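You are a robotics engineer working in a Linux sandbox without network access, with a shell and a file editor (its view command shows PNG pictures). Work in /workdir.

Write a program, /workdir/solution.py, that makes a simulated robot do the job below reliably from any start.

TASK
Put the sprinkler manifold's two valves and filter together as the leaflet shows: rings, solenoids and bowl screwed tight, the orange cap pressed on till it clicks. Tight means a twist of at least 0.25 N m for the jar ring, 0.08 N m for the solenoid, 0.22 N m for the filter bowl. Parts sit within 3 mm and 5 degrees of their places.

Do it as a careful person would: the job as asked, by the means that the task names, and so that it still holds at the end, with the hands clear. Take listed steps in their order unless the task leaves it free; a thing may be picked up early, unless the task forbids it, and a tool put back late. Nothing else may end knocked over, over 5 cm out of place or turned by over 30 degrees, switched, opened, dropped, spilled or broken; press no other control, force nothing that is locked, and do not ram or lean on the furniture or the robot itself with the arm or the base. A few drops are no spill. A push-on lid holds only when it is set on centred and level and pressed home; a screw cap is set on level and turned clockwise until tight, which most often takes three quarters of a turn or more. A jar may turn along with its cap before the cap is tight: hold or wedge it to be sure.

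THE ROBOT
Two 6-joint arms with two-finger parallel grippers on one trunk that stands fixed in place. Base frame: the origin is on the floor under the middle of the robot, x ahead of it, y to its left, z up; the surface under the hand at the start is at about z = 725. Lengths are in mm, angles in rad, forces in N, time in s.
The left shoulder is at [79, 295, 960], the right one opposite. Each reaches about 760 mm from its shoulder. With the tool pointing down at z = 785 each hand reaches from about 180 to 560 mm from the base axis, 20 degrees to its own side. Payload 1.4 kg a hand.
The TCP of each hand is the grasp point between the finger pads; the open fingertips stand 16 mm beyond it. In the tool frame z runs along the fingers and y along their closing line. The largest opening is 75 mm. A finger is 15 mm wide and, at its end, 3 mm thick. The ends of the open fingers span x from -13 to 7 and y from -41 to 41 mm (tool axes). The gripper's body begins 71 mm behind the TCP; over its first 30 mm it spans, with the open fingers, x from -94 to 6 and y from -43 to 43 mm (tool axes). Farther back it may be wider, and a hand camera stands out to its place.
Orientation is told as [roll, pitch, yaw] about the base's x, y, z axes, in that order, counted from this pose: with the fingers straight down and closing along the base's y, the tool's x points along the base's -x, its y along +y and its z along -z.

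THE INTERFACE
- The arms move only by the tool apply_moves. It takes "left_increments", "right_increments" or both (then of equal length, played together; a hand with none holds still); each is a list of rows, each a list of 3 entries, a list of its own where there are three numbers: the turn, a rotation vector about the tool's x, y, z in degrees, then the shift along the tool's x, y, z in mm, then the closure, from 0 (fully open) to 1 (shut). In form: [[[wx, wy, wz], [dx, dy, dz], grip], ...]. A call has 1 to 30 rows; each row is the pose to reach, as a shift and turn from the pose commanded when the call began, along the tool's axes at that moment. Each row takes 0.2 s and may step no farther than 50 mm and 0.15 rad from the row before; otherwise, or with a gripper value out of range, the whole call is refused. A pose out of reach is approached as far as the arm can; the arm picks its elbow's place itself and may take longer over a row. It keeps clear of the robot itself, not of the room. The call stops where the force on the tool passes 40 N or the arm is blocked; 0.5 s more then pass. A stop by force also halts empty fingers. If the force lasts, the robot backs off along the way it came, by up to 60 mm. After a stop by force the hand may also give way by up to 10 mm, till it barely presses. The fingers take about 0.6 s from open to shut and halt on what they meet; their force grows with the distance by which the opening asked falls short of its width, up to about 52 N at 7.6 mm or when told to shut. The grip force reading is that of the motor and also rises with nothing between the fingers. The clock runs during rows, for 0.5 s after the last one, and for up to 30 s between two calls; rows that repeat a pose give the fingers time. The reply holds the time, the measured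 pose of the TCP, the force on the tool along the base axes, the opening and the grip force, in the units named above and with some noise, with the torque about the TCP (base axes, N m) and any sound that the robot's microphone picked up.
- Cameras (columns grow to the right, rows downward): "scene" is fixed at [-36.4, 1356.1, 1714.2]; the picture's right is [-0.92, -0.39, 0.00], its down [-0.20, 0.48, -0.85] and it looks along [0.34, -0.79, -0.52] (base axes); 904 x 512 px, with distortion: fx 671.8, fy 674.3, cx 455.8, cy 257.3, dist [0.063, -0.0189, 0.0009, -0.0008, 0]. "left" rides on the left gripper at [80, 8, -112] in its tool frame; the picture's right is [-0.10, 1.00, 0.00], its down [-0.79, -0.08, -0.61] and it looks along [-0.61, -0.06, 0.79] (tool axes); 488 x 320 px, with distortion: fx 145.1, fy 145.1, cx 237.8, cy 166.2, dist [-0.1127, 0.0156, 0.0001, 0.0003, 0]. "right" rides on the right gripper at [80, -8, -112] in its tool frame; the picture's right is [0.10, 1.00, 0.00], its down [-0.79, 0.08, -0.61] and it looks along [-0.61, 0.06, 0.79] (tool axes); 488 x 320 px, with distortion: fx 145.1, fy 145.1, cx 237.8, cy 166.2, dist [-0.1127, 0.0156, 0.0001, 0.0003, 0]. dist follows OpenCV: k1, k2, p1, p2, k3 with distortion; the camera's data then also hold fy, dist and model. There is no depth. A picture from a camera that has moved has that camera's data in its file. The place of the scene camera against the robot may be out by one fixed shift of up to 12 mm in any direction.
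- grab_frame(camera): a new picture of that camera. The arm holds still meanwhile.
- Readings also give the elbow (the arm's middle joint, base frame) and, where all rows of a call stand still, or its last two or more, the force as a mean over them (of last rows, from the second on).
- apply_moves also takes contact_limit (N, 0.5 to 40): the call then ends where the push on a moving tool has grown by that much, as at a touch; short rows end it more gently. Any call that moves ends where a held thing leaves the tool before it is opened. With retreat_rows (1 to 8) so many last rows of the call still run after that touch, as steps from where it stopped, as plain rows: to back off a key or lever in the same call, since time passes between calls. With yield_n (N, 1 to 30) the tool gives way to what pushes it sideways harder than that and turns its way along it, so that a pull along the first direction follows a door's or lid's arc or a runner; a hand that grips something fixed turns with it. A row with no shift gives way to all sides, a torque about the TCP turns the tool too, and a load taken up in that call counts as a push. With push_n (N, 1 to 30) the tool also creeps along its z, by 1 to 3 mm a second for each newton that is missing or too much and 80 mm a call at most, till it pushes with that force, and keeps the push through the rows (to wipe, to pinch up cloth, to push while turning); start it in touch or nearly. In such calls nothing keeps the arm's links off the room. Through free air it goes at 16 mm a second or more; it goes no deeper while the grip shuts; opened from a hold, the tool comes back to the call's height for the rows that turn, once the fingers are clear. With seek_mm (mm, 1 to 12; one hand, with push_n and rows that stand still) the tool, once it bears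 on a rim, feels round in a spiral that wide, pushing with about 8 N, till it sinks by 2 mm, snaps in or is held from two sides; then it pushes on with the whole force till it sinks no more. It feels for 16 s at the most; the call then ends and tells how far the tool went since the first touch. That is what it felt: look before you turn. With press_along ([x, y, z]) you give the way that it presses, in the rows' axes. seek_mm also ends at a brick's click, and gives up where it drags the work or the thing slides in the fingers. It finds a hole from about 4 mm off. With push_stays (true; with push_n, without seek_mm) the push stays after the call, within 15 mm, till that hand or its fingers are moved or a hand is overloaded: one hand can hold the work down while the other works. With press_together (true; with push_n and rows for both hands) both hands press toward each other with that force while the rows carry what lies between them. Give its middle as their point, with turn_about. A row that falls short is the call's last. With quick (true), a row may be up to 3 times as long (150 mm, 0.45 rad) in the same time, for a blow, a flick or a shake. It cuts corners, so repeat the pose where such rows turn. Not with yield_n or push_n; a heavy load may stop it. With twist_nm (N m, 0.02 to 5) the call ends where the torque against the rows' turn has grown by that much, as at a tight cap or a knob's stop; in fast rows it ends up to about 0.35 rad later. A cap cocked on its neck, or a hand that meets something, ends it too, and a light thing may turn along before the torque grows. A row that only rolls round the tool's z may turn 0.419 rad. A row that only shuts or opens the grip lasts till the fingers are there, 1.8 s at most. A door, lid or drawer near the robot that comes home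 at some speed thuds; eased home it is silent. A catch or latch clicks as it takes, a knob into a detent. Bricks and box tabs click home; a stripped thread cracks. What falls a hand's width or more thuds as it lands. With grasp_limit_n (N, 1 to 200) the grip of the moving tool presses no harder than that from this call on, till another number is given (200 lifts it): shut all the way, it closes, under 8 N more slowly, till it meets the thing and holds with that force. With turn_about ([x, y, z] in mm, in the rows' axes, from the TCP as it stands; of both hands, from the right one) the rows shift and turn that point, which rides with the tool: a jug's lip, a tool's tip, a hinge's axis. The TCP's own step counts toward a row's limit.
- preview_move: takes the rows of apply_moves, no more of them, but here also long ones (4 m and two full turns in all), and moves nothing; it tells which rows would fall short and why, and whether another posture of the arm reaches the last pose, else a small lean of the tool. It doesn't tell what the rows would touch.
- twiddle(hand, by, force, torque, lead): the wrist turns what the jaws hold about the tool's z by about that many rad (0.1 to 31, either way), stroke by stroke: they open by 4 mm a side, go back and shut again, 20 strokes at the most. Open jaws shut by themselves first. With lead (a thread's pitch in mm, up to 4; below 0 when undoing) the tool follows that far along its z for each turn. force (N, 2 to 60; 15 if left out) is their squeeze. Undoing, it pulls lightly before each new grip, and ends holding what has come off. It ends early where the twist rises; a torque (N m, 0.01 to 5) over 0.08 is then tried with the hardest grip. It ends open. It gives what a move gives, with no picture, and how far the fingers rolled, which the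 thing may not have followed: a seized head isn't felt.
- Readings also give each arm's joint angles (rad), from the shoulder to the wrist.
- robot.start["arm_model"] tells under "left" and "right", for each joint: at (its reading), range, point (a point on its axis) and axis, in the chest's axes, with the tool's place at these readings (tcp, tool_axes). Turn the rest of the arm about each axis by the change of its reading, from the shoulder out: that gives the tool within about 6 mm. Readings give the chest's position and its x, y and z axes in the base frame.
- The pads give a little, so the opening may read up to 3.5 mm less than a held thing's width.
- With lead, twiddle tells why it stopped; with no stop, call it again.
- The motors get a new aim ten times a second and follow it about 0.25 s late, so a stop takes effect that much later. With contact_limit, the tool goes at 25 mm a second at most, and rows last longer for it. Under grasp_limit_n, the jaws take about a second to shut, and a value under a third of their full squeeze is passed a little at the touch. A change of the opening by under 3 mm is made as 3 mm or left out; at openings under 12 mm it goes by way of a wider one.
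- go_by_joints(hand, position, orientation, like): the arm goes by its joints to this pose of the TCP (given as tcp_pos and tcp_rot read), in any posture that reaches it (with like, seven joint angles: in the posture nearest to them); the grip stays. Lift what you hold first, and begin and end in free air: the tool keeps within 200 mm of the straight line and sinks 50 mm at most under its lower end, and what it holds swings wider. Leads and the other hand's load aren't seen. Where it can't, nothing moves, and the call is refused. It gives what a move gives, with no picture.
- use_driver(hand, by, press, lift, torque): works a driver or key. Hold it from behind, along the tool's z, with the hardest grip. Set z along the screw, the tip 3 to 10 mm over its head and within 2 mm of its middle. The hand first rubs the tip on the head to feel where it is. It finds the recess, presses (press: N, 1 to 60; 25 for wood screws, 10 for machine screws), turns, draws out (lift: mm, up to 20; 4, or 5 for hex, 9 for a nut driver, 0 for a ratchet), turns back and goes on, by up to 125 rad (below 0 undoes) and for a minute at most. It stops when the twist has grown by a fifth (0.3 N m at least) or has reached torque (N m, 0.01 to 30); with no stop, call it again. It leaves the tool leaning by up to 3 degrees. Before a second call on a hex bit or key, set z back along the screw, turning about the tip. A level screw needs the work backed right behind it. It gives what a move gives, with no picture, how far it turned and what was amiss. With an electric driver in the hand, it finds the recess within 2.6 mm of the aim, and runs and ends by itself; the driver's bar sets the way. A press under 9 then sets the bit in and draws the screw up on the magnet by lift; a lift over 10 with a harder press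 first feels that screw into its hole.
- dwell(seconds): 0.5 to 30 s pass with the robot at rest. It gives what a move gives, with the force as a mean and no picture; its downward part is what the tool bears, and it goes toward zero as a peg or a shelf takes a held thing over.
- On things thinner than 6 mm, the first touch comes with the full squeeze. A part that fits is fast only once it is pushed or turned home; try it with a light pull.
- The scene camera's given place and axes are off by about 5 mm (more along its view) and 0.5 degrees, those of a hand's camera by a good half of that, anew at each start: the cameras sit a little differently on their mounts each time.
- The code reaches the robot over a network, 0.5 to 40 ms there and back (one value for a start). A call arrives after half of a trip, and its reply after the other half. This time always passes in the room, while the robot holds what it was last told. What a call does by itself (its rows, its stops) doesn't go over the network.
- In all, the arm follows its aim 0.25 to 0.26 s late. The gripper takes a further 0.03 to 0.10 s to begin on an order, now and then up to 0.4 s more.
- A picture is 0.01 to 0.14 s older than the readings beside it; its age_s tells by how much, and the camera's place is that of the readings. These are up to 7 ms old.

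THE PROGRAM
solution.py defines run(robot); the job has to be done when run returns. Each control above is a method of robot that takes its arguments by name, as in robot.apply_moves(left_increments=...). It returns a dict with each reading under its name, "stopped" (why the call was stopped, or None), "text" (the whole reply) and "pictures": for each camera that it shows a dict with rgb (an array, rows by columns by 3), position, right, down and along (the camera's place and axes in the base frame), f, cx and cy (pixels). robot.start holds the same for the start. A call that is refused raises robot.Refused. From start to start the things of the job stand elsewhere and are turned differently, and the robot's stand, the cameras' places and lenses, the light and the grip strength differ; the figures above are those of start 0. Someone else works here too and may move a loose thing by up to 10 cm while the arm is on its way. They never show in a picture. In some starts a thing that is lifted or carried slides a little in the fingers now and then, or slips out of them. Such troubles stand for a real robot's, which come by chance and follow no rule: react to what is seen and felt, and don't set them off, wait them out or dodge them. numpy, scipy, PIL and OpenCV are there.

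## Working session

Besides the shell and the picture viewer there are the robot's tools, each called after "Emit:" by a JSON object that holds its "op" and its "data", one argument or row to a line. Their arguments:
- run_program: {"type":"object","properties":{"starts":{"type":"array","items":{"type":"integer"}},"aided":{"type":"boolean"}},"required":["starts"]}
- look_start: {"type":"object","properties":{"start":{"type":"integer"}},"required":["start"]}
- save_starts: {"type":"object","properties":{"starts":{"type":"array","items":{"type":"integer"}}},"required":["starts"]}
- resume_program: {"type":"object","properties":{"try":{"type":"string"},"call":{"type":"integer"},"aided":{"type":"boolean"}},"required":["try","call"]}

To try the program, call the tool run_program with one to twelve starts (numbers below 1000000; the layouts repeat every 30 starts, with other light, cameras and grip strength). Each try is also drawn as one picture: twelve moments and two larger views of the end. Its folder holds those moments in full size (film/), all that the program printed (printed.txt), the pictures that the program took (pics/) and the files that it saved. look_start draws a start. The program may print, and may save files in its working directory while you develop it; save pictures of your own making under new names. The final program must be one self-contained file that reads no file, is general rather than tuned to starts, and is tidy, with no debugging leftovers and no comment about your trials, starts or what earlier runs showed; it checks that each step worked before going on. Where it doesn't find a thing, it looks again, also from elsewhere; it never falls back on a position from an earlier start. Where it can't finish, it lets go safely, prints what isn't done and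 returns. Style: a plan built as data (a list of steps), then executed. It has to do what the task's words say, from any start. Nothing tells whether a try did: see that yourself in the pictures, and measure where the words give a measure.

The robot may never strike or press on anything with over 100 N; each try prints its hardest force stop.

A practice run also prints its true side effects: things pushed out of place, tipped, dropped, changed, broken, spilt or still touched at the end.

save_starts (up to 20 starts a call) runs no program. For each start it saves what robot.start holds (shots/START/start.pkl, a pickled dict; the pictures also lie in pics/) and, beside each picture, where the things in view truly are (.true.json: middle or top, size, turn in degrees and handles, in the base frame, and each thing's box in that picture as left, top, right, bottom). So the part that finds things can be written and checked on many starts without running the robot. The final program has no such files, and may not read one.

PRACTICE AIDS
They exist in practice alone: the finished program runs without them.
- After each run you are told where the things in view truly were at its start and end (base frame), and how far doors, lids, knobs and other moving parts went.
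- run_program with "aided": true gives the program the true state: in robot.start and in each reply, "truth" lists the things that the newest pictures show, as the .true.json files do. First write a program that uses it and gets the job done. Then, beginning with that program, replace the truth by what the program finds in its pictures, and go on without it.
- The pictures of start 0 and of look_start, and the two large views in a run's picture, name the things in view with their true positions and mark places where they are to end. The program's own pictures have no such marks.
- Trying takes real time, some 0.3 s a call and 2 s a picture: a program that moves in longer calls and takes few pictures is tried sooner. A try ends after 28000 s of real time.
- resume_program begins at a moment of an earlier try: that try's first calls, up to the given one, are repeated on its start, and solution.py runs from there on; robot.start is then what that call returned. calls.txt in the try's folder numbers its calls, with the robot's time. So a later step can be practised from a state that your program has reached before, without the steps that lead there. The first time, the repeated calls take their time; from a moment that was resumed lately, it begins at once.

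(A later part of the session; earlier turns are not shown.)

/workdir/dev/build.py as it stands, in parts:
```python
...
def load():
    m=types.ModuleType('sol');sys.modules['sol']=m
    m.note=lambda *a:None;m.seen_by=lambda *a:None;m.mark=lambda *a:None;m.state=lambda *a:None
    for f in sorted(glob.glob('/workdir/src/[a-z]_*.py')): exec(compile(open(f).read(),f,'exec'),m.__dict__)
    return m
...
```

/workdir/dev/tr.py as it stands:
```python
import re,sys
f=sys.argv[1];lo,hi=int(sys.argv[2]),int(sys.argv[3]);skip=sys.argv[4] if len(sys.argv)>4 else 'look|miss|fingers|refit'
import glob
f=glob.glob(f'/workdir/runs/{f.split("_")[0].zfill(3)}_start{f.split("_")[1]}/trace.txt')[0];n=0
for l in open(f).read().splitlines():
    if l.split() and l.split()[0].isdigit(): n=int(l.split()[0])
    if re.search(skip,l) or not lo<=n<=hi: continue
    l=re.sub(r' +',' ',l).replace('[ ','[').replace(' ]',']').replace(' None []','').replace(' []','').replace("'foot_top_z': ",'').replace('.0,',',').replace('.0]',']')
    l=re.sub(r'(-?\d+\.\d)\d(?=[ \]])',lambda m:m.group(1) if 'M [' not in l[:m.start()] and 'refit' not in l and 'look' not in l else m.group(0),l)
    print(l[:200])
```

View /workdir/runs/012_start0/film.png

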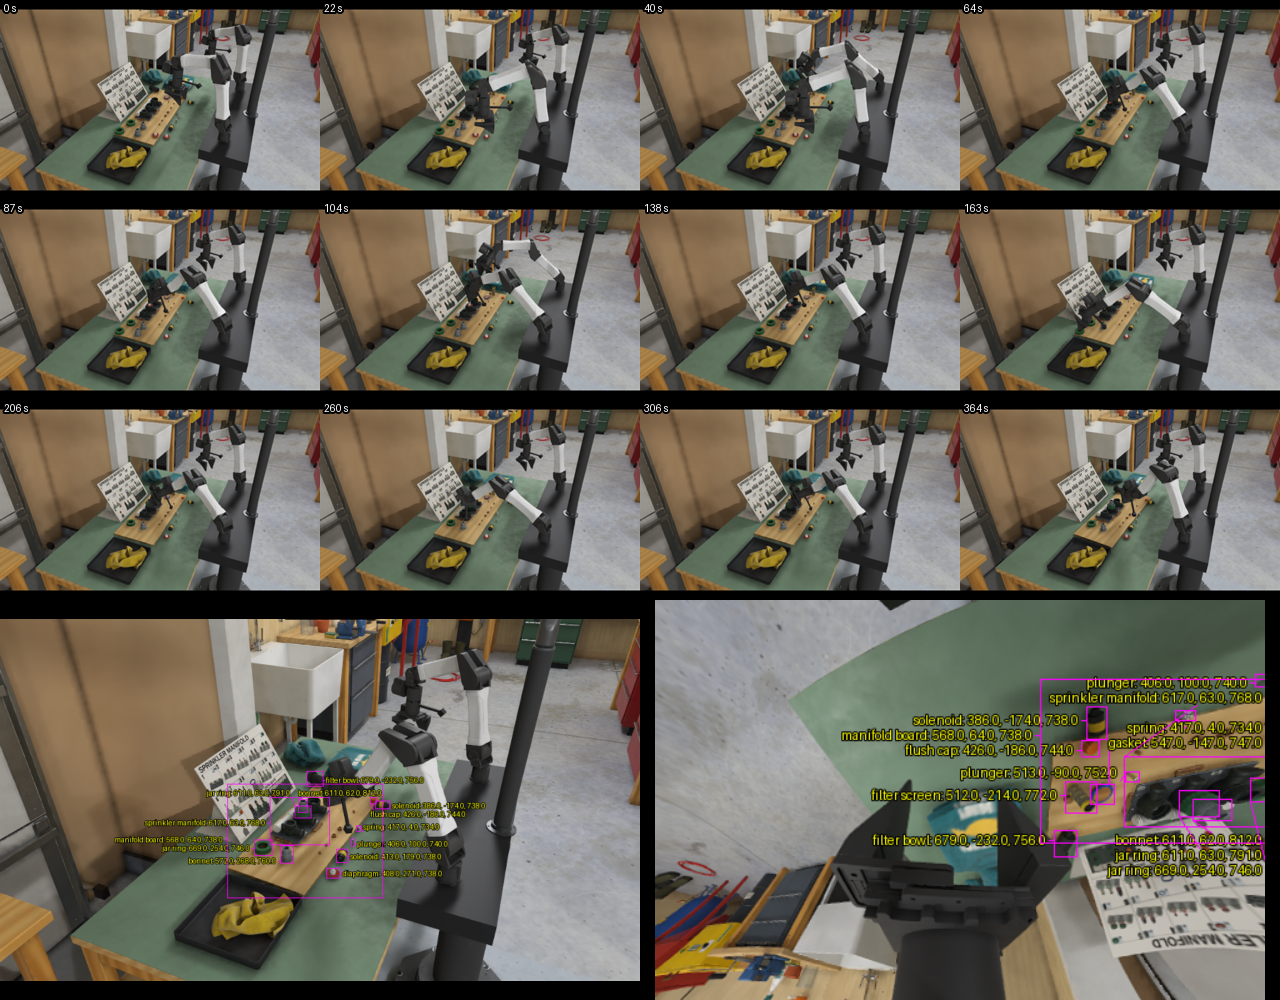

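```bash
cd /workdir; python dev/tr.py 12_2 130 999 'look|miss|refit|guide|fingers|entry' | cut -c1-170 | tail -32; echo ==== 5; python dev/tr.py 12_5 84 999 'fingers|entry' | cut -c1-190 | tail -14;  echo ==== 17; python dev/tr.py 12_17 78 999 'fingers|entry' | cut -c1-190 | tail -14
```

```text
153 turn 2 z 45.9 grip 14.6 57.9 57.6 0.1 -0.5 [-6. -8.4 0.1]
156 TRUTH jar ring [580, -101, 791] tilt 0 yaw 60.0 est-true [-0.2 0.1 -0.3]
156 AT jar ring [0.0 -0.1 44.8] [-0.3 0.1]
159 turn 3 z 44.8 grip 14.0 57.9 57.9 0.1 -0.5 [-2.8 -5.4 -0.1]
164 turn 4 z 43.8 grip 8.7 58.6 58.6 0.1 -0.2 [-4.3 -8.3 0.9]
169 turn 5 z 42.7 grip 9.9 58.6 58.6 0.1 -0.3 [-6.7 -7.9 -0.7]
172 TRUTH jar ring [579, -101, 788] tilt 0 yaw 31.0 est-true [0.3 -0.3 -0.6]
172 AT jar ring [0. -0.0 41.5] [-0.0 0.4]
175 turn 6 z 41.5 grip 14.4 57.9 57.9 0.1 -0.5 [-4.6 -9.2 0.2]
180 turn 7 z 40.5 grip 14.8 57.9 57.9 0.0 -0.0 [-9.7 -9.1 0.1]
185 turn 8 z 39.4 grip 13.6 58.6 58.2 0.2 -1.4 [-5.3 -5.8 1.4]
188 TRUTH jar ring [580, -100, 786] tilt 0 yaw 115.0 est-true [-0.0 -0.1 -1.2]
188 AT jar ring [0.0 0.1 39.0] [0.2 -0.1]
191 turn 9 z 39.0 grip 7.8 58.6 57.9 0.3 -0.6 [-9.4 -8.7 1.9]
194 TRUTH jar ring [579, -100, 786] tilt 0 yaw 108.0 est-true [1.3 0.1 -1.8]
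194 AT jar ring [0.1 0.0 38.3] [1.0 -1.1]
200 turn 10 z 38.3 grip 15.8 58.2 57.6 0.4 -1.6 0.6 -1.9 0.3 -0.9 0.2 -0.4 [-5.6 -9.7 -0.1]
203 TRUTH jar ring [568, -102, 786] tilt 0 yaw 107.0 est-true [11.9 2.2 -2.0]
203 AT jar ring [-0.1 0.7 38.1] [1.5 -1.7]
207 stopped right stopped in row 5 (right hand): the held thing left the tool; the commanded pose is now the measured one
207 turn 11 z 38.1 grip 23.1 57.9 28.2 0.3 -2.6 -0.0 0.0 stopped in row 5 (right hand): the held thing left the tool; the commanded pose is now the measured one [-1. 0. -
210 TRUTH jar ring [557, -108, 786] tilt 0 yaw 105.0 est-true [23.8 6.5 -4.0]
210 AT jar ring [2.8 -0.1 36.2] [-1.7 -0.0]
215 stopped right stopped in row 3 (right hand): the held thing left the tool; the commanded pose is now the measured one
215 turn 12 z 36.2 grip 40.4 57.6 26.9 0.6 -2.5 0.6 -2.5 -0.0 0.0 stopped in row 3 (right hand): the held thing left the tool; the commanded pose is now the measured one 
218 TRUTH jar ring [542, -106, 786] tilt 0 yaw 94.0 est-true [33.6 6.1 -3.1]
218 AT jar ring [-1.7 0.6 37.0] [3.2 1.5]
220 TRUTH jar ring [542, -106, 786] tilt 0 yaw 94.0 est-true [37.5 6.2 -1.2]
220 RESULT jar ring [0.9 0.6 39.0] [-0.6 -0.1]
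220 plan plunger 2.6 [('right', 35, 24.7, [-0, -0, 1, 582.6, -110.3, 814.2])]
227 shut 0.0 8 3.8
227 wall 799 robot 772 cpu 23
==== 5
84 miss [-0.2 -0.1 -0.1 -0.7 -0.2 -0.2]
85 sink 55.3 wiggle 0 [1.2 0.0 56.3 -0.0 -0.0] lag [-0.0 0.2 -1.5] Fz 2.2
86 sink 53.0 wiggle 0 [1.4 0.8 54.2 -0.0 -0.0] lag [-0.2 -0.5 -1.7] Fz 1.9
90 look left share 0.44 fits 1 step [0.05 -0.15 -0.06 -0.37 -1.06 -0.24] man [0.01 0.48 -0.85]
91 look right share 0.54 fits 1 step [-0.02 0.09 0.03 -0.25 -0.1 -0.88] man [0.11 0.63 -0.27]
91 refit spring 2 [-0.09 -0.1 -0. -1.67 -0.6 0.81] 0.43
91 TRUTH spring [631, 50, 801] tilt 0 yaw -56.0 est-true [-0.5 0.0 0.0]
91 RESULT spring [-0.1 0.2 55.0] [-0.1 0.0]
92 plan bonnet 0.3 [('left', 50, 12.2, [-0, 0, 1, 620.6, 55.8, 783.3])]
95 look left share 0.57 fits 1 step [-0.18 0.41 -0.02 -0.71 -1.7 -0.84] man [0.09 0.65 -0.21]
95 refit bonnet 6 [0.26 0.15 -0. -0.21 0.09 1.14] 0.44
96 miss [0.3 -0.3 -0.1 0.6 -0.3 0.4]
97 shut 40.1 32.6 21.5
97 wall 217 robot 202 cpu 12
==== 17
78 sink 53.0 wiggle 0 [-0.0 0.4 54.6 0.1 -0.0] lag [0.7 0.6 -2.2] Fz 1.2
82 look right share 0.53 fits 1 step [0.07 -0.07 0.04 0.3 0.35 -0.83] man [0.2 -0.04 -0.32]
83 look left share 0.48 fits 1 step [-0.04 -0.03 0.02 0.5 -0.14 0.01] man [0.05 0.11 -0.]
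83 refit spring 2 [-0.08 0.31 0. 0.28 0.05 2.42] 0.48
83 TRUTH spring [579, -100, 801] tilt 0 yaw 162.0 est-true [1.3 0.4 2.0]
83 RESULT spring [0.2 0.4 57.0] [0.4 0.0]
84 plan bonnet 0.2 [('right', 40, 11.3, [-0, 0, 1, 572.1, -108, 783.3])]
87 look right share 0.5 fits 1 step [-0.19 0.33 0.26 -0.82 -0.64 1.07] man [-0. 0.15 -0.09]
87 refit bonnet 5 [0.29 0.1 0. -0.01 0.3 0.91] 0.45
88 miss [-0.1 -0.0 -0.0 0.5 -0.6 0.2]
89 shut 40.6 32.6 23.0
89 wall 186 robot 171 cpu 12
```

```bash
cd /workdir; for s in 6 9 12 13 18 19; do echo == $s; python dev/tr.py 12_$s 30 62 'look|miss|refit|guide|fingers|entry' | cut -c1-170 | head -7; done
```

```text
== 6
32 plan gasket 3.1 [('left', 45, -0.8, [-0, 0, 1, 568, 162.1, 774])]
40 shut 49.2 50.2 5.9
41 stopped left stopped in row 5 (left hand): the held thing left the tool; the commanded pose is now the measured one
41 TROUBLE the gasket slipped
45 plan filter screen 0.3 [('right', 50, 26.6, [-0, 0, 1, 568, 162.1, 775])]
54 shut 25.2 25.3 13.2
59 hover [0.0 -6.9 57.5 1.0 0.0] lag [-1.0 4.2 1.7] Fz 0.8
== 9
32 plan gasket 3.2 [('right', 50, -0.3, [-0, 0, 1, 576.2, 134.3, 774])]
37 shut 48.6 50.2 4.9
38 stopped right stopped in row 5 (right hand): the held thing left the tool; the commanded pose is now the measured one
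38 TROUBLE the gasket slipped
42 plan filter screen 0.3 [('right', 55, 29.4, [-0, 0, 1, 576.3, 134.2, 775])]
49 shut 25.5 25.3 11.5
54 hover [0.2 1.9 61.1 0.5 -1.4] lag [0.3 -0.6 -2.4] Fz -0.2
== 12
32 plan gasket 3.6 [('right', 45, -0.8, [0, 0, 1, 568.5, 82.3, 774])]
38 shut 49.5 50.2 7.8
39 stopped right stopped in row 5 (right hand): the held thing left the tool; the commanded pose is now the measured one
39 TROUBLE the gasket slipped
43 plan filter screen 0.3 [('right', 50, 26.6, [-0, 0, 1, 568.5, 82.2, 775])]
50 shut 25.0 25.3 12.4
55 hover [1.9 0.1 62.6 -0.5 -0.7] lag [-0.2 0.6 -1.3] Fz 1.5
== 13
32 plan gasket 3.1 [('right', 45, -0.8, [-0, 0, 1, 632.4, 26.3, 774])]
38 shut 48.5 50.2 13.6
39 stopped right stopped in row 5 (right hand): the held thing left the tool; the commanded pose is now the measured one
39 TROUBLE the gasket slipped
43 plan filter screen 0.2 [('right', 50, 26.6, [-0, 0, 1, 632.5, 26.2, 775])]
50 shut 25.0 25.3 12.9
55 hover [0.0 -1.6 58.4 1.4 -0.5] lag [0.1 0.2 -1.0] Fz -0.1
== 18
32 plan gasket 3.1 [('right', 45, -0.8, [-0, 0, 1, 624.4, 22.3, 774])]
37 shut 49.6 50.2 7.5
38 stopped right stopped in row 5 (right hand): the held thing left the tool; the commanded pose is now the measured one
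38 TROUBLE the gasket slipped
42 plan filter screen 0.2 [('right', 50, 26.6, [-0, 0, 1, 624.5, 22.2, 775])]
48 shut 24.8 25.3 14.2
53 hover [-2.9 -1.2 62.8 1.9 -1.1] lag [0.8 0.5 -1.3] Fz 1.0
== 19
32 plan gasket 2.8 [('right', 35, -1.4, [0, 0, 1, 628.6, -74, 774])]
38 shut 49.4 50.2 6.1
39 stopped right stopped in row 5 (right hand): the held thing left the tool; the commanded pose is now the measured one
39 TROUBLE the gasket slipped
43 plan filter screen 0.1 [('right', 40, 26.6, [0, 0, 1, 628.5, -74, 775])]
50 shut 25.2 25.3 6.1
55 hover [0.6 -2.4 60.0 1.4 -0.0] lag [-0.6 0.2 -1.2] Fz 0.4
```

```bash
cd /workdir; for s in 12 22 9; do echo == $s; python dev/tr.py 12_$s 56 999 'look|miss|refit|guide|fingers|entry|wiggle 2' | cut -c1-150 | awk '!/sink/ || ++c<5' | tail -22; done
```

```text
== 12
 S.let_go(arm);b.loosen(.4);part.port=step.port
 ~~~~~~~~^^^^^
 File "/workdir/src/i_skills.py", line 92, in let_go
 arm.through([arm.pose])
 ~~~~~~~~~~~^^^^^^^^^^^^
 File "/workdir/src/e_arm.py", line 252, in through
 return self.play(link_frames(angles, self.shoulder)[-1], **options)
 ~~~~~~~~~^^^^^^^^^^^^^^^^^^^^^^^^^^^^^^^^^^^^^^^^^^^^^^^^^^^
 File "/workdir/src/e_arm.py", line 222, in play
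 self.take_in(self.robot.apply_moves(**{self.hand + "_increments": rows}, **options))
 ~~~~~~~~~~~~~~~~~~~~~~^^^^^^^^^^^^^^^^^^^^^^^^^^^^^^^^^^^^^^^^^^^^^^^^
 File "/workdir/dev/harness.py", line 15, in call
 s.n+=1;t=time.time();r=f(**k);s.wall+=time.time()-t
 ~^^^^^
 ~~~~~~~~~~~~^^
Refused: row 1 steps farther than a row can; nothing moved

191 wall 675 robot 654 cpu 17
== 22
 S.let_go(arm);b.loosen(.4);part.port=step.port
 ~~~~~~~~^^^^^
 File "/workdir/src/i_skills.py", line 92, in let_go
 arm.through([arm.pose])
 ~~~~~~~~~~~^^^^^^^^^^^^
 File "/workdir/src/e_arm.py", line 252, in through
 return self.play(link_frames(angles, self.shoulder)[-1], **options)
 ~~~~~~~~~^^^^^^^^^^^^^^^^^^^^^^^^^^^^^^^^^^^^^^^^^^^^^^^^^^^
 File "/workdir/src/e_arm.py", line 222, in play
 self.take_in(self.robot.apply_moves(**{self.hand + "_increments": rows}, **options))
 ~~~~~~~~~~~~~~~~~~~~~~^^^^^^^^^^^^^^^^^^^^^^^^^^^^^^^^^^^^^^^^^^^^^^^^
 File "/workdir/dev/harness.py", line 15, in call
 s.n+=1;t=time.time();r=f(**k);s.wall+=time.time()-t
 ~^^^^^
 ~~~~~~~~~~~~^^
Refused: row 1 steps farther than a row can; nothing moved

174 wall 558 robot 536 cpu 19
== 9
 S.let_go(arm);b.loosen(.4);part.port=step.port
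 ~~~~~~~~^^^^^
 File "/workdir/src/i_skills.py", line 92, in let_go
 arm.through([arm.pose])
 ~~~~~~~~~~~^^^^^^^^^^^^
 File "/workdir/src/e_arm.py", line 252, in through
 return self.play(link_frames(angles, self.shoulder)[-1], **options)
 ~~~~~~~~~^^^^^^^^^^^^^^^^^^^^^^^^^^^^^^^^^^^^^^^^^^^^^^^^^^^
 File "/workdir/src/e_arm.py", line 222, in play
 self.take_in(self.robot.apply_moves(**{self.hand + "_increments": rows}, **options))
 ~~~~~~~~~~~~~~~~~~~~~~^^^^^^^^^^^^^^^^^^^^^^^^^^^^^^^^^^^^^^^^^^^^^^^^
 File "/workdir/dev/harness.py", line 15, in call
 s.n+=1;t=time.time();r=f(**k);s.wall+=time.time()-t
 ~^^^^^
 ~~~~~~~~~~~~^^
Refused: row 1 steps farther than a row can; nothing moved

190 wall 675 robot 651 cpu 17
```

```bash
cd /workdir; ls runs/012_start6 runs/012_start6/pics | head -40; python dev/tr.py 12_15 30 999 'look|miss|refit|guide|fingers|entry|wiggle 2' | cut -c1-210 | tail -24
```

```text
runs/012_start6:
calls.txt
ck_filter screen.pkl
ck_survey.pkl
end.pkl
film
film.png
marks0.jpg
marks1.jpg
pics
printed.txt
solution.py
survey.pkl
trace.txt

runs/012_start6/pics:
000_left.json
000_left.png
000_right.json
000_right.png
000_scene.json
000_scene.png
005_left.json
005_left.png
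008_left.json
008_left.png
010_left.json
010_left.png
013_left.json
013_left.png
015_left.json
015_left.png
017_left.json
017_left.png
020_left.json
020_left.png
024_right.json
024_right.png
026_right.json
026_right.png
124 TRUTH filter bowl [582, 36, 822] tilt 0 yaw -43.0 est-true [-0.1 0.2 -0.5]
124 AT filter bowl [0.5 0.2 38.9] [-0.1 0.7]
127 turn 12 z 38.9 grip 14.5 37.4 37.1 0.2 -0.1 [-11.6 -0.3 0.3]
132 turn 13 z 38.0 grip 16.0 37.4 36.8 0.1 0.1 [-10.6 -0.4 -1.3]
137 turn 14 z 37.0 grip 15.2 37.4 37.1 0.2 -0.1 [-12.4 -0.2 -0.1]
140 TRUTH filter bowl [581, 36, 822] tilt 0 yaw -43.0 est-true [0.0 0.7 -0.0]
140 AT filter bowl [-0.0 0.7 39.4] [-0.2 0.9]
143 turn 15 z 39.4 grip 14.8 37.4 36.5 0.1 0.1 [-10. -0.7 -0.5]
148 turn 16 z 38.5 grip 12.9 37.4 36.5 0.1 0.0 [-8.9 -0.3 -0.2]
153 turn 17 z 37.6 grip 13.2 37.4 36.8 0.0 0.0 [-9.7 -0.7 -0.4]
156 TRUTH filter bowl [580, 37, 822] tilt 0 yaw -42.0 est-true [0.2 -0.1 -0.1]
156 AT filter bowl [-0.1 1.1 39.3] [-0.2 0.8]
159 turn 18 z 39.3 grip 7.9 37.4 37.1 0.1 -0.0 [-10.6 -0.2 0.9]
164 turn 19 z 38.4 grip 14.9 37.4 36.5 0.0 0.1 [-10.8 0.8 -0.1]
169 turn 20 z 37.5 grip 6.9 37.4 36.8 0.0 -0.2 [-8.9 -0.4 0.9]
172 TRUTH filter bowl [581, 36, 822] tilt 0 yaw -43.0 est-true [0.7 0.9 -0.1]
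172 AT filter bowl [0.0 1.2 39.3] [-0.0 0.9]
175 turn 21 z 39.3 grip 11.1 37.4 37.1 0.0 -0.0 [-8.5 -0.3 -2.1]
179 TRUTH filter bowl [581, 36, 822] tilt 0 yaw -43.0 est-true [0.2 0.4 -0.5]
179 RESULT filter bowl [0.0 0.5 38.9] [-0.1 0.5]
179 plan orange cap 3.3 [('left', 50, 13, [0, 0, 1, 581.2, 53.5, 863])]
181 stopped left stopped in row 17 (left hand): the held thing left the tool; the commanded pose is now the measured one
181 TROUBLE the arm was stopped on its way
181 wall 589 robot 572 cpu 11
```

```bash
cd /workdir; python dev/tr.py 12_15 30 124 'look|miss|refit|guide|fingers|entry|wiggle 2|AT' | cut -c1-130 | tail -30; for s in 12 22 ; do echo == $s; python dev/tr.py 12_$s 56 105 'look|miss|refit|guide|fingers|wiggle 2' | cut -c1-130 | head -17; done
```

```text
32 plan filter bowl 0.2 [('right', 45, 36.9, [0, 0, 1, 580.4, 54.3, 785.7])]
38 shut 37.8 37.8 33.1
43 hover [-3.2 -3.7 59.5 0.5 0.4] lag [1.9 2. 0.2] Fz 0.8
43 TRUTH filter bowl [577, 33, 842] tilt 1 yaw -27.0 est-true [0.3 -0.0 0.0]
51 sink 44.0 wiggle 0 [-0.7 -0.8 49.1 0.0 -0.0] lag [1.5 2.2 -1.3] Fz 3.6
53 first [0.8 0.9 48.4 -0.7 0.0] lag [1.1 -0.3 -1.6] Fz 2.2
57 TRUTH filter bowl [581, 37, 831] tilt 0 yaw -66.0 est-true [-1.4 -0.9 -0.5]
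57 RESULT filter bowl [-0.1 0.5 47.9] [-1.7 -0.5]
57 stroke left 110.0 50.0 [10.5 6.0 34.4]
63 turn 0 z 47.9 grip 11.2 38.1 38.1 0.1 -0.5 [-3.8 2.1 2.1]
68 turn 1 z 47.0 grip 8.6 38.4 38.1 0.1 -0.7 [-12.1 3.5 1.3]
73 turn 2 z 46.1 grip 15.6 37.1 37.1 0.1 -0.5 [5.8 -1.2 -0.8]
76 TRUTH filter bowl [581, 36, 829] tilt 0 yaw -33.0 est-true [-0. 0.1 -0.8]
79 turn 3 z 45.6 grip 11.4 38.4 38.1 0.0 -0.5 [-11.2 2.6 0.1]
84 turn 4 z 44.7 grip 8.9 38.1 37.8 0.1 -0.8 [-12. 3.6 0.8]
89 turn 5 z 43.8 grip 9.7 37.8 37.8 0.0 -0.3 [-11.4 1.4 -0.8]
92 TRUTH filter bowl [579, 36, 826] tilt 0 yaw 0.0 est-true [0.6 0.1 -0.5]
95 turn 6 z 43.0 grip 12.5 38.4 38.4 0.1 -0.8 [-12.2 2.1 0.1]
100 turn 7 z 42.1 grip 11.7 37.8 37.4 0.1 -0.6 [-11. 1.8 0.5]
105 turn 8 z 41.1 grip 12.7 37.8 37.8 0.1 -0.5 [-4.4 1.9 -0.4]
108 TRUTH filter bowl [579, 36, 823] tilt 0 yaw 33.0 est-true [0.5 0.2 -0.3]
111 turn 9 z 40.1 grip 14.3 38.1 38.4 0.2 -1.5 [-9.2 3.3 0.2]
116 turn 10 z 39.2 grip 9.5 37.4 37.1 0.0 -0.4 [-6.4 -0.8 0.]
121 turn 11 z 38.3 grip 12.8 37.4 37.8 0.1 -1.1 [-2.8 -2.6 0.1]
124 TRUTH filter bowl [582, 36, 822] tilt 0 yaw -43.0 est-true [-0.1 0.2 -0.5]
== 12
60 entry [-0.0 -0.2 52.2 0.1 0.0] lag [0.7 -0.0 -0.6] Fz 0.8
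61 sink 44.0 wiggle 0 [1.3 0.2 48.2 -0.2 -0.2] lag [-0.2 -0.3 -4.8] Fz 4.9
69 entry [0.5 -0.0 53.6 -0.0 0.1] lag [0.7 0.6 -0.6] Fz 2.1
70 sink 44.0 wiggle 0 [2.2 0.8 49.5 -0.5 -0.2] lag [-0.6 -0.0 -5.5] Fz 5.5
75 entry [-0.3 -1.1 52.4 0.1 0.2] lag [0.5 0.4 -0.0] Fz 0.9
76 sink 44.0 wiggle 0 [1.6 0.0 48.1 -0.4 -0.2] lag [-1.1 -0.3 -4.2] Fz 4.4
84 entry [0.6 0.4 51.9 -0. -0.1] lag [0.3 0.8 0.2] Fz -0.1
85 sink 44.0 wiggle 0 [2.3 2. 48.7 -0.4 -0.3] lag [-1.0 -0.5 -4.7] Fz 4.5
93 entry [-0.0 -0.6 53.2 -0.0 0.1] lag [0.1 0.5 -1.0] Fz 2.3
94 sink 44.0 wiggle 0 [1.2 -0.0 47.9 -0.3 -0.0] lag [-0.9 0.0 -4.6] Fz 5.0
99 entry [-0.1 -0.6 52.9 0.2 0.1] lag [0.4 0.4 -0.8] Fz 2.5
100 sink 44.0 wiggle 0 [2.2 0.7 47.9 -0.3 -0.2] lag [-1.5 -0.7 -4.5] Fz 3.3
== 22
59 entry [-0.3 -0.6 51.9 -0.0 0.0] lag [1.0 0.8 0.6] Fz 0.3
60 sink 44.0 wiggle 0 [0.5 0.1 47.5 -0.2 -0.0] lag [0.3 0.1 -3.1] Fz 3.3
65 entry [0.6 -0.2 54.2 -0.1 -0.2] lag [0.6 0.2 -0.7] Fz 1.2
66 sink 44.0 wiggle 0 [2.3 1.0 46.9 -0.5 -0.5] lag [-0.7 -0.8 -2.8] Fz 0.7
74 entry [0.5 1.1 54.7 -0.1 0.0] lag [1.0 0.7 -0.7] Fz 1.9
75 sink 44.0 wiggle 0 [2.0 1.5 48.2 -0.4 -0.2] lag [-0.2 0.5 -3.9] Fz 4.6
83 entry [-1.1 0.4 52.9 0.0 -0.0] lag [1.2 0.3 0.4] Fz 1.9
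84 sink 44.0 wiggle 0 [0.8 0.3 47.4 -0.2 -0.3] lag [-0.6 0.6 -2.7] Fz 3.5
89 entry [0.4 -0.7 52.7 0.3 0.1] lag [0.4 1.1 0.2] Fz 0.6
90 sink 44.0 wiggle 0 [1.3 0.0 46.5 0.0 -0.0] lag [-0.2 0.3 -2.1] Fz 2.6
98 entry [-0.4 1.6 53.7 0.0 -0.1] lag [0.8 0.6 -0.1] Fz 1.4
99 sink 44.0 wiggle 0 [1.3 3.4 49.6 -0.4 -0.4] lag [-0.8 -1.0 -5.4] Fz 4.9
```

View /workdir/runs/012_start12/marks0.jpg

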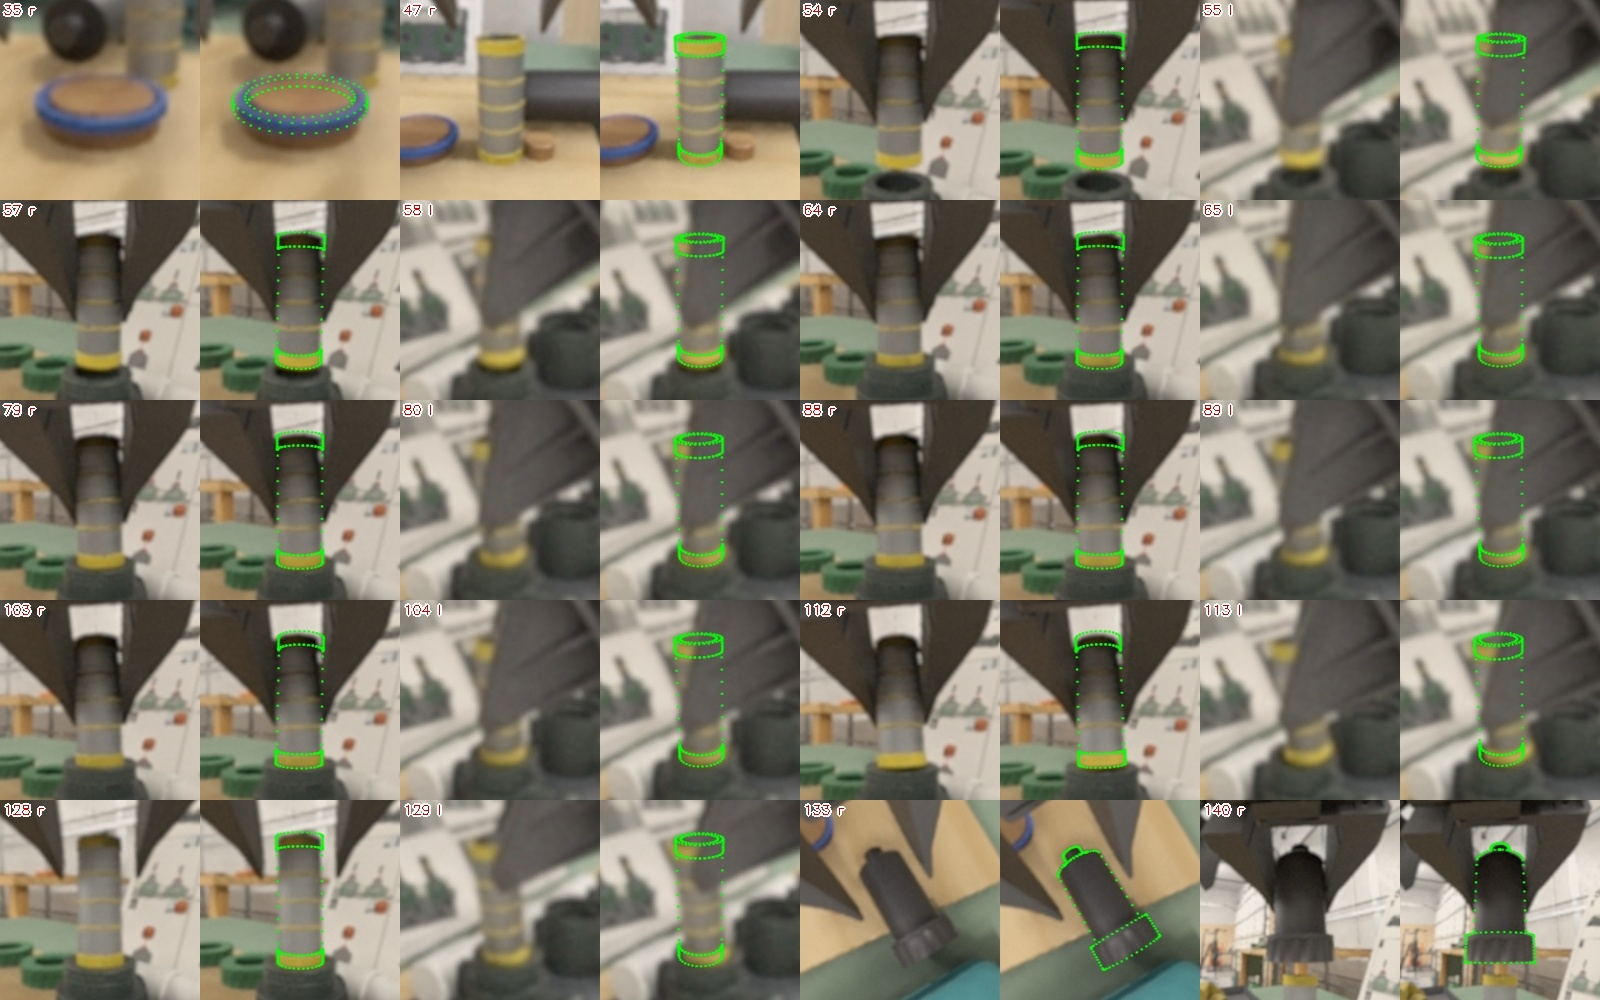

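```bash
cd /workdir; ls -t tmp | head -60 | tr '\n' ' '; cat dev/leaf.py | head -30; python dev/tr.py 12_19 50 999 'look|miss|refit|guide|fingers' | cut -c1-130 | head -17; python dev/tr.py 12_22 100 175 'look|miss|refit|guide|fingers|entry' | cut -c1-130 | head -24
```

```text
dry looks.pkl m.png o0 o1 b.png a.png m p1.png D11.pkl D3.pkl D0.pkl V2.pkl V.pkl leaf.png n18.png n12.png n6.png n0.png m8.png m4.png m0.png from util import *
# undistort, align leaflets by homography, average
def und(i,s=2):
    p=load(i)['pictures']['scene']
    K=np.array([[p['f'],0,p['cx']],[0,p['fy'],p['cy']],[0,0,1]]);K2=K.copy();K2[:2]*=s
    m1,m2=cv2.initUndistortRectifyMap(K,np.array(p['dist']),None,K2,(904*s,512*s),cv2.CV_32FC1)
    return cv2.remap(p['rgb'],m1,m2,cv2.INTER_CUBIC)
ref=und(4)
src=np.float32([[632,105],[826,191],[676,391],[541,256]])*2
W,H=1680,1188
Hm=cv2.getPerspectiveTransform(src,np.float32([[0,0],[W,0],[W,H],[0,H]]))
R=cv2.warpPerspective(ref,Hm,(W,H),flags=cv2.INTER_CUBIC)
g=cv2.cvtColor(R,cv2.COLOR_RGB2GRAY)
sift=cv2.SIFT_create();k0,d0=sift.detectAndCompute(cv2.resize(g,None,fx=.4,fy=.4,interpolation=cv2.INTER_AREA),None)
acc=R.astype(float);n=1
for i in range(30):
    if i==4: continue
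    im=und(i);gi=cv2.cvtColor(im,cv2.COLOR_RGB2GRAY);k,d=sift.detectAndCompute(gi,None)
    ms=[a for a,b in cv2.BFMatcher().knnMatch(d0,d,2) if a.distance<.8*b.distance]
    if len(ms)<12: continue
    h,inl=cv2.findHomography(np.float32([k0[m.queryIdx].pt for m in ms])/.4,np.float32([k[m.trainIdx].pt for m in ms]),cv2.RANSAC,3)
    if h is None or inl.sum()<15: continue
    w=cv2.warpPerspective(im,h,(W,H),flags=cv2.INTER_CUBIC|cv2.WARP_INVERSE_MAP)
    try: cc,h2=cv2.findTransformECC(g,cv2.cvtColor(w,cv2.COLOR_RGB2GRAY),np.eye(3,dtype=np.float32),cv2.MOTION_HOMOGRAPHY,(3,30,1e-5),None,5)
    except: continue
    w=cv2.warpPerspective(im,h@h2,(W,H),flags=cv2.INTER_CUBIC|cv2.WARP_INVERSE_MAP).astype(float)
    print(i,inl.sum(),cc)
    if cc>.9: acc+=w*R.mean((0,1))/w.mean((0,1));n+=1
a=acc/n
b=a.copy()
50 shut 25.2 25.3 6.1
55 hover [0.6 -2.4 60.0 1.4 -0.0] lag [-0.6 0.2 -1.2] Fz 0.4
55 TRUTH filter screen [631, -67, 832] tilt 0 yaw -179.0 est-true [0.9 0.4 0.0]
62 entry [0.7 0.0 54.6 -0.0 -0.1] lag [0.2 0.7 -1.2] Fz 0.9
63 sink 44.0 wiggle 0 [2.8 1.4 48.6 -0.5 -0.1] lag [-1.4 -0.6 -4.7] Fz 2.3
64 sink 44.0 wiggle 2.5 [4.0 1.3 48.3 -1.0 -0.2] lag [-2.3 -0.5 -4.5] Fz 3.3
71 entry [-0.4 -0.5 53.3 -0.1 0.0] lag [1.4 1.0 -0.9] Fz 1.2
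72 sink 44.0 wiggle 0 [1.1 0.1 47.8 -0.2 0.0] lag [-0.0 0.4 -4.3] Fz 4.0
73 sink 44.0 wiggle 2.5 [2.2 -0.0 45.1 -0.7 -0.3] lag [-0.8 0.9 -1.5] Fz -0.2
74 sink 36.0 wiggle 0 [2.2 0.2 41.7 -0.7 -0.3] lag [-0.8 0.6 -6.3] Fz 5.1
75 sink 36.0 wiggle 2.5 [3.2 1.4 41.2 -1.0 -0.3] lag [-1.6 -0.6 -5.8] Fz 4.6
80 TRUTH filter screen [632, -63, 814] tilt 2 yaw -175.0 est-true [0.1 -0.8 0.2]
80 RESULT filter screen [0.0 -0.1 42.2] [2.1 0.6]
81 wall 187 robot 171 cpu 11
100 sink 44.0 wiggle 2.5 [2.5 3.4 46.9 -0.7 -0.6] lag [-1.7 -0.8 -2.6] Fz -0.1
108 sink 44.0 wiggle 0 [1.4 0.8 48.5 -0.4 -0.3] lag [-1.4 -0.0 -4.1] Fz 3.6
109 sink 44.0 wiggle 2.5 [2.6 2.2 48.5 -0.9 -0.8] lag [-2.3 -1.1 -4.3] Fz 2.2
114 sink 44.0 wiggle 0 [1.3 1.8 47.3 -0.1 -0.3] lag [-0.0 0.1 -3.6] Fz 5.4
115 sink 44.0 wiggle 2.5 [3.1 2.8 47.7 -0.8 -0.9] lag [-1.4 -0.5 -4.0] Fz 0.5
115 the filter screen does not go in
120 TRUTH filter screen [585, 142, 819] tilt 17 yaw -6.0 est-true [-2.5 -3.5 3.6]
120 RESULT filter screen [3.1 2.3 50.6] [0.3 -0.1]
121 plan filter bowl 3.4 [('right', 135, 56.1, [0.7, 0.7, 0.1, 254.9, 83.9, 749]), ('left', 50, 36.9, [0, 0, 1, 571.2, 142.1, 785.
127 shut 37.6 37.8 34.0
135 TRUTH filter bowl [294, 111, 747] tilt 95 yaw 109.0 est-true [-1.4 1.3 5.8]
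135 plan filter bowl 0.7 [('left', 55, 39.3, [0, 0, 1, 571.5, 142.6, 785.7])]
142 shut 37.6 37.8 34.2
147 hover [0.4 3.3 124.3 1.7 -0.6] lag [1.8 0.5 -0.9] Fz 2.0
147 TRUTH filter bowl [584, 140, 903] tilt 6 yaw -172.0 est-true [-3.3 -0.5 3.8]
155 sink 44.0 wiggle 0 [50.1 -2.3 67.9 -3.4 0.6] lag [-45.4 6.2 -51.2] Fz 11.8
156 sink 44.0 wiggle 2.5 [51.1 -2.2 66.9 -3.7 0.9] lag [-46.1 5.9 -50.1] Fz 10.3
164 sink 44.0 wiggle 0 [56.1 -1.2 57.0 -1.5 0.0] lag [-55.3 6.3 -58.0] Fz 14.5
165 sink 44.0 wiggle 2.5 [57.9 -1.1 56.8 -2.1 0.2] lag [-56.6 6.1 -57.6] Fz 10.3
170 sink 44.0 wiggle 0 [55.8 -1.4 52.9 -1.2 0.1] lag [-59.7 6.1 -61.2] Fz 13.6
171 sink 44.0 wiggle 2.5 [56.7 -0.8 50.3 -1.1 0.2] lag [-60.6 5.5 -58.6] Fz 10.1
173 first [46.0 -14.3 36.5 -2.5 -6.0] lag [-44.8 25.0 -46.1] Fz 9.8
174 Traceback (most recent call last):
 File "solution.py", line 12, in run
```

View /workdir/tmp/leaf.png

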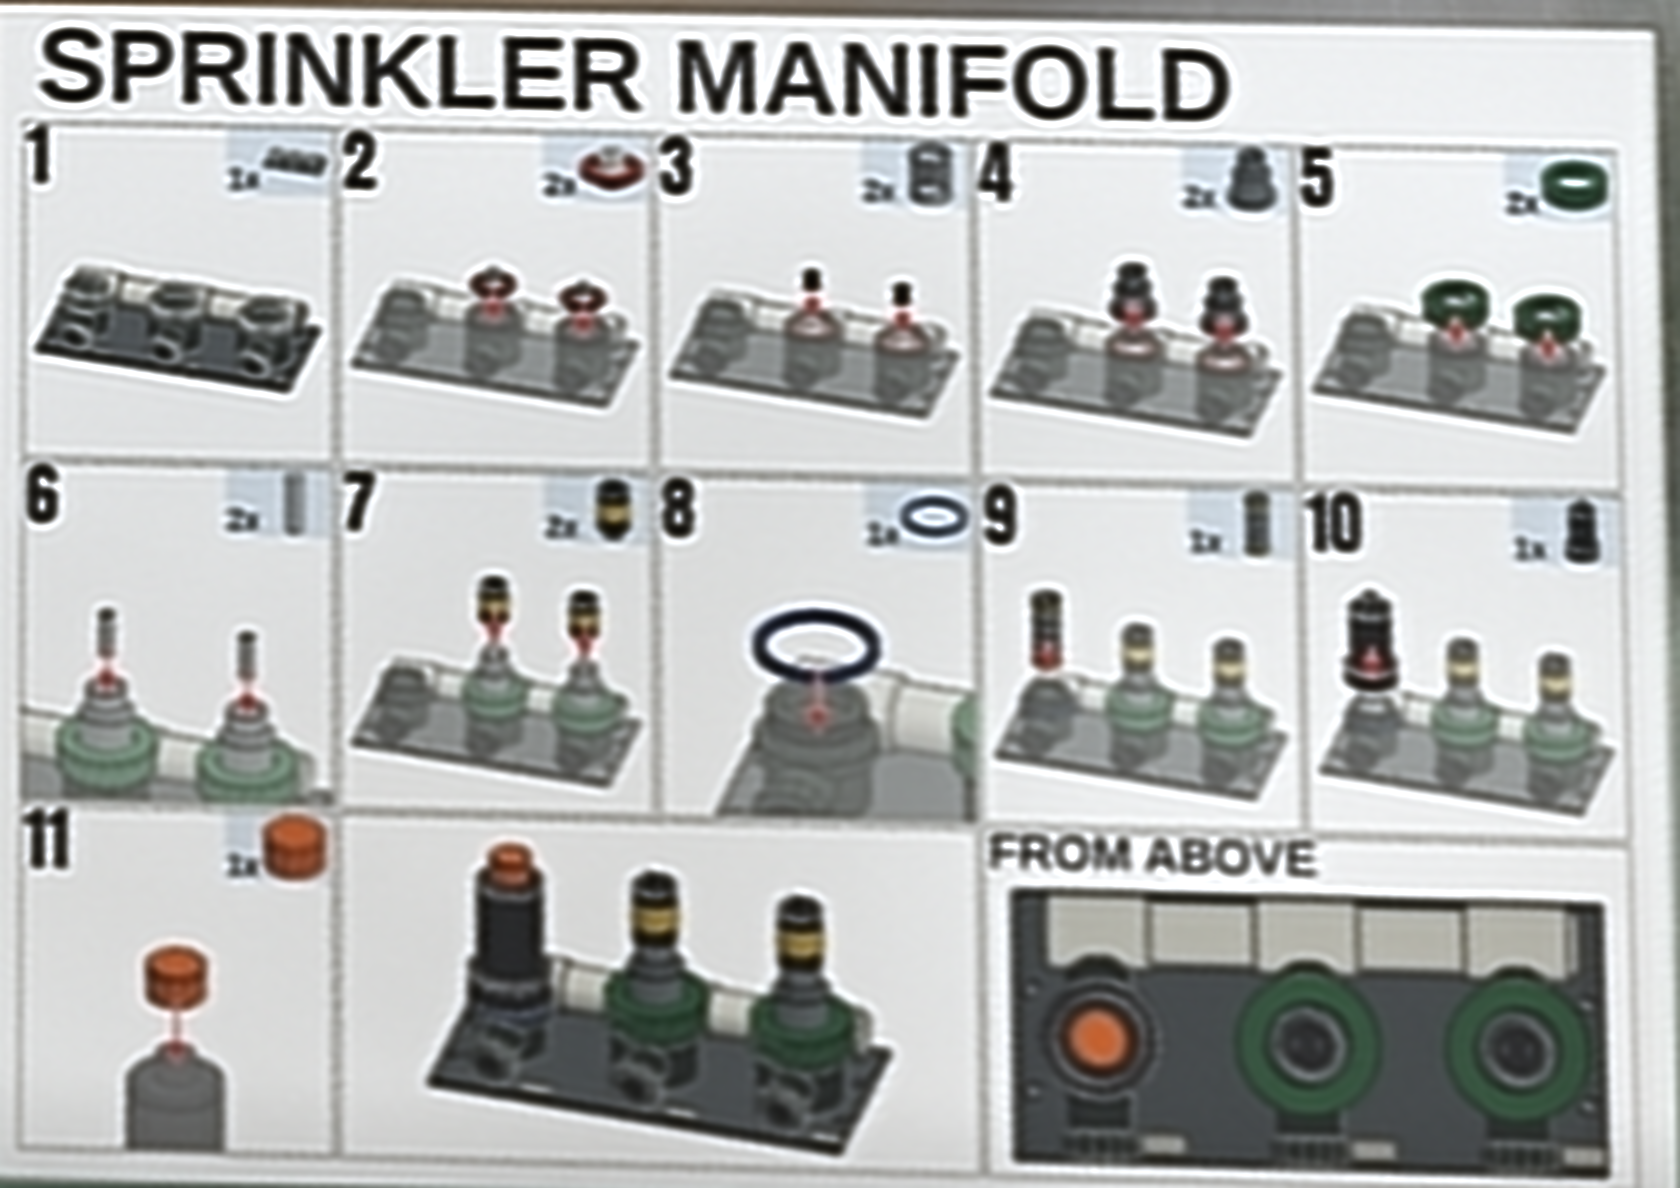

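```bash
cd /workdir; python - <<'E'
import json
for c in ['scene']:
    for t in json.load(open(f'shots/0/pics/000_{c}.true.json'))['things']:
        print({k:v for k,v in t.items() if k not in('box',)})
E
```

```text
{'name': 'diaphragm', 'centre': [408.0, 271.0, 738.0], 'size': [42.0, 42.0, 26.0], 'yaw': -171.0, 'tilt': 0, 'foot_top_z': [725.0, 751.0]}
{'name': 'spring', 'centre': [407.0, 39.0, 734.0], 'size': [14.0, 13.0, 18.0], 'yaw': 52.0, 'tilt': 0, 'foot_top_z': [725.0, 743.0]}
{'name': 'bonnet', 'centre': [580.0, 330.0, 760.0], 'size': [42.0, 42.0, 46.0], 'yaw': -90.0, 'tilt': 0, 'foot_top_z': [737.0, 783.0]}
{'name': 'plunger', 'centre': [406.0, 100.0, 740.0], 'size': [8.0, 8.0, 30.0], 'yaw': -96.0, 'tilt': 0, 'foot_top_z': [725.0, 755.0]}
{'name': 'diaphragm', 'centre': [473.0, 296.0, 750.0], 'size': [42.0, 42.0, 26.0], 'yaw': -147.0, 'tilt': 0, 'foot_top_z': [737.0, 763.0]}
{'name': 'spring', 'centre': [432.0, 1.0, 734.0], 'size': [14.0, 13.0, 18.0], 'yaw': 141.0, 'tilt': 0, 'foot_top_z': [725.0, 743.0]}
{'name': 'bonnet', 'centre': [580.0, 254.0, 760.0], 'size': [42.0, 42.0, 46.0], 'yaw': -90.0, 'tilt': 0, 'foot_top_z': [737.0, 783.0]}
{'name': 'plunger', 'centre': [545.0, -107.0, 752.0], 'size': [8.0, 8.0, 30.0], 'yaw': -152.0, 'tilt': 0, 'foot_top_z': [737.0, 767.0]}
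{'name': 'gasket', 'centre': [582.0, -162.0, 747.0], 'size': [50.0, 50.0, 4.0], 'yaw': -90.0, 'tilt': 0, 'foot_top_z': [745.0, 749.0]}
{'name': 'filter screen', 'centre': [552.0, -231.0, 772.0], 'size': [26.0, 26.0, 70.0], 'yaw': 149.0, 'tilt': 0, 'foot_top_z': [737.0, 807.0]}
{'name': 'jar ring', 'centre': [701.0, 350.0, 746.0], 'size': [59.0, 59.0, 18.0], 'yaw': 174.0, 'tilt': 0, 'foot_top_z': [737.0, 755.0]}
{'name': 'solenoid', 'centre': [413.0, 179.0, 738.0], 'size': [26.0, 26.0, 54.0], 'yaw': -179.0, 'tilt': 90, 'foot_top_z': [722.0, 753.0]}
{'name': 'jar ring', 'centre': [678.0, 246.0, 746.0], 'size': [59.0, 59.0, 18.0], 'yaw': -90.0, 'tilt': 0, 'foot_top_z': [737.0, 755.0]}
{'name': 'solenoid', 'centre': [390.0, -174.0, 738.0], 'size': [26.0, 26.0, 54.0], 'yaw': -83.0, 'tilt': 90, 'foot_top_z': [722.0, 753.0]}
{'name': 'filter bowl', 'centre': [721.0, -233.0, 756.0], 'size': [49.0, 49.0, 91.0], 'yaw': -18.0, 'tilt': 90, 'foot_top_z': [732.0, 781.0]}
{'name': 'flush cap', 'centre': [464.0, -208.0, 744.0], 'size': [24.0, 24.0, 15.0], 'yaw': 41.0, 'tilt': 0, 'foot_top_z': [737.0, 752.0]}
```

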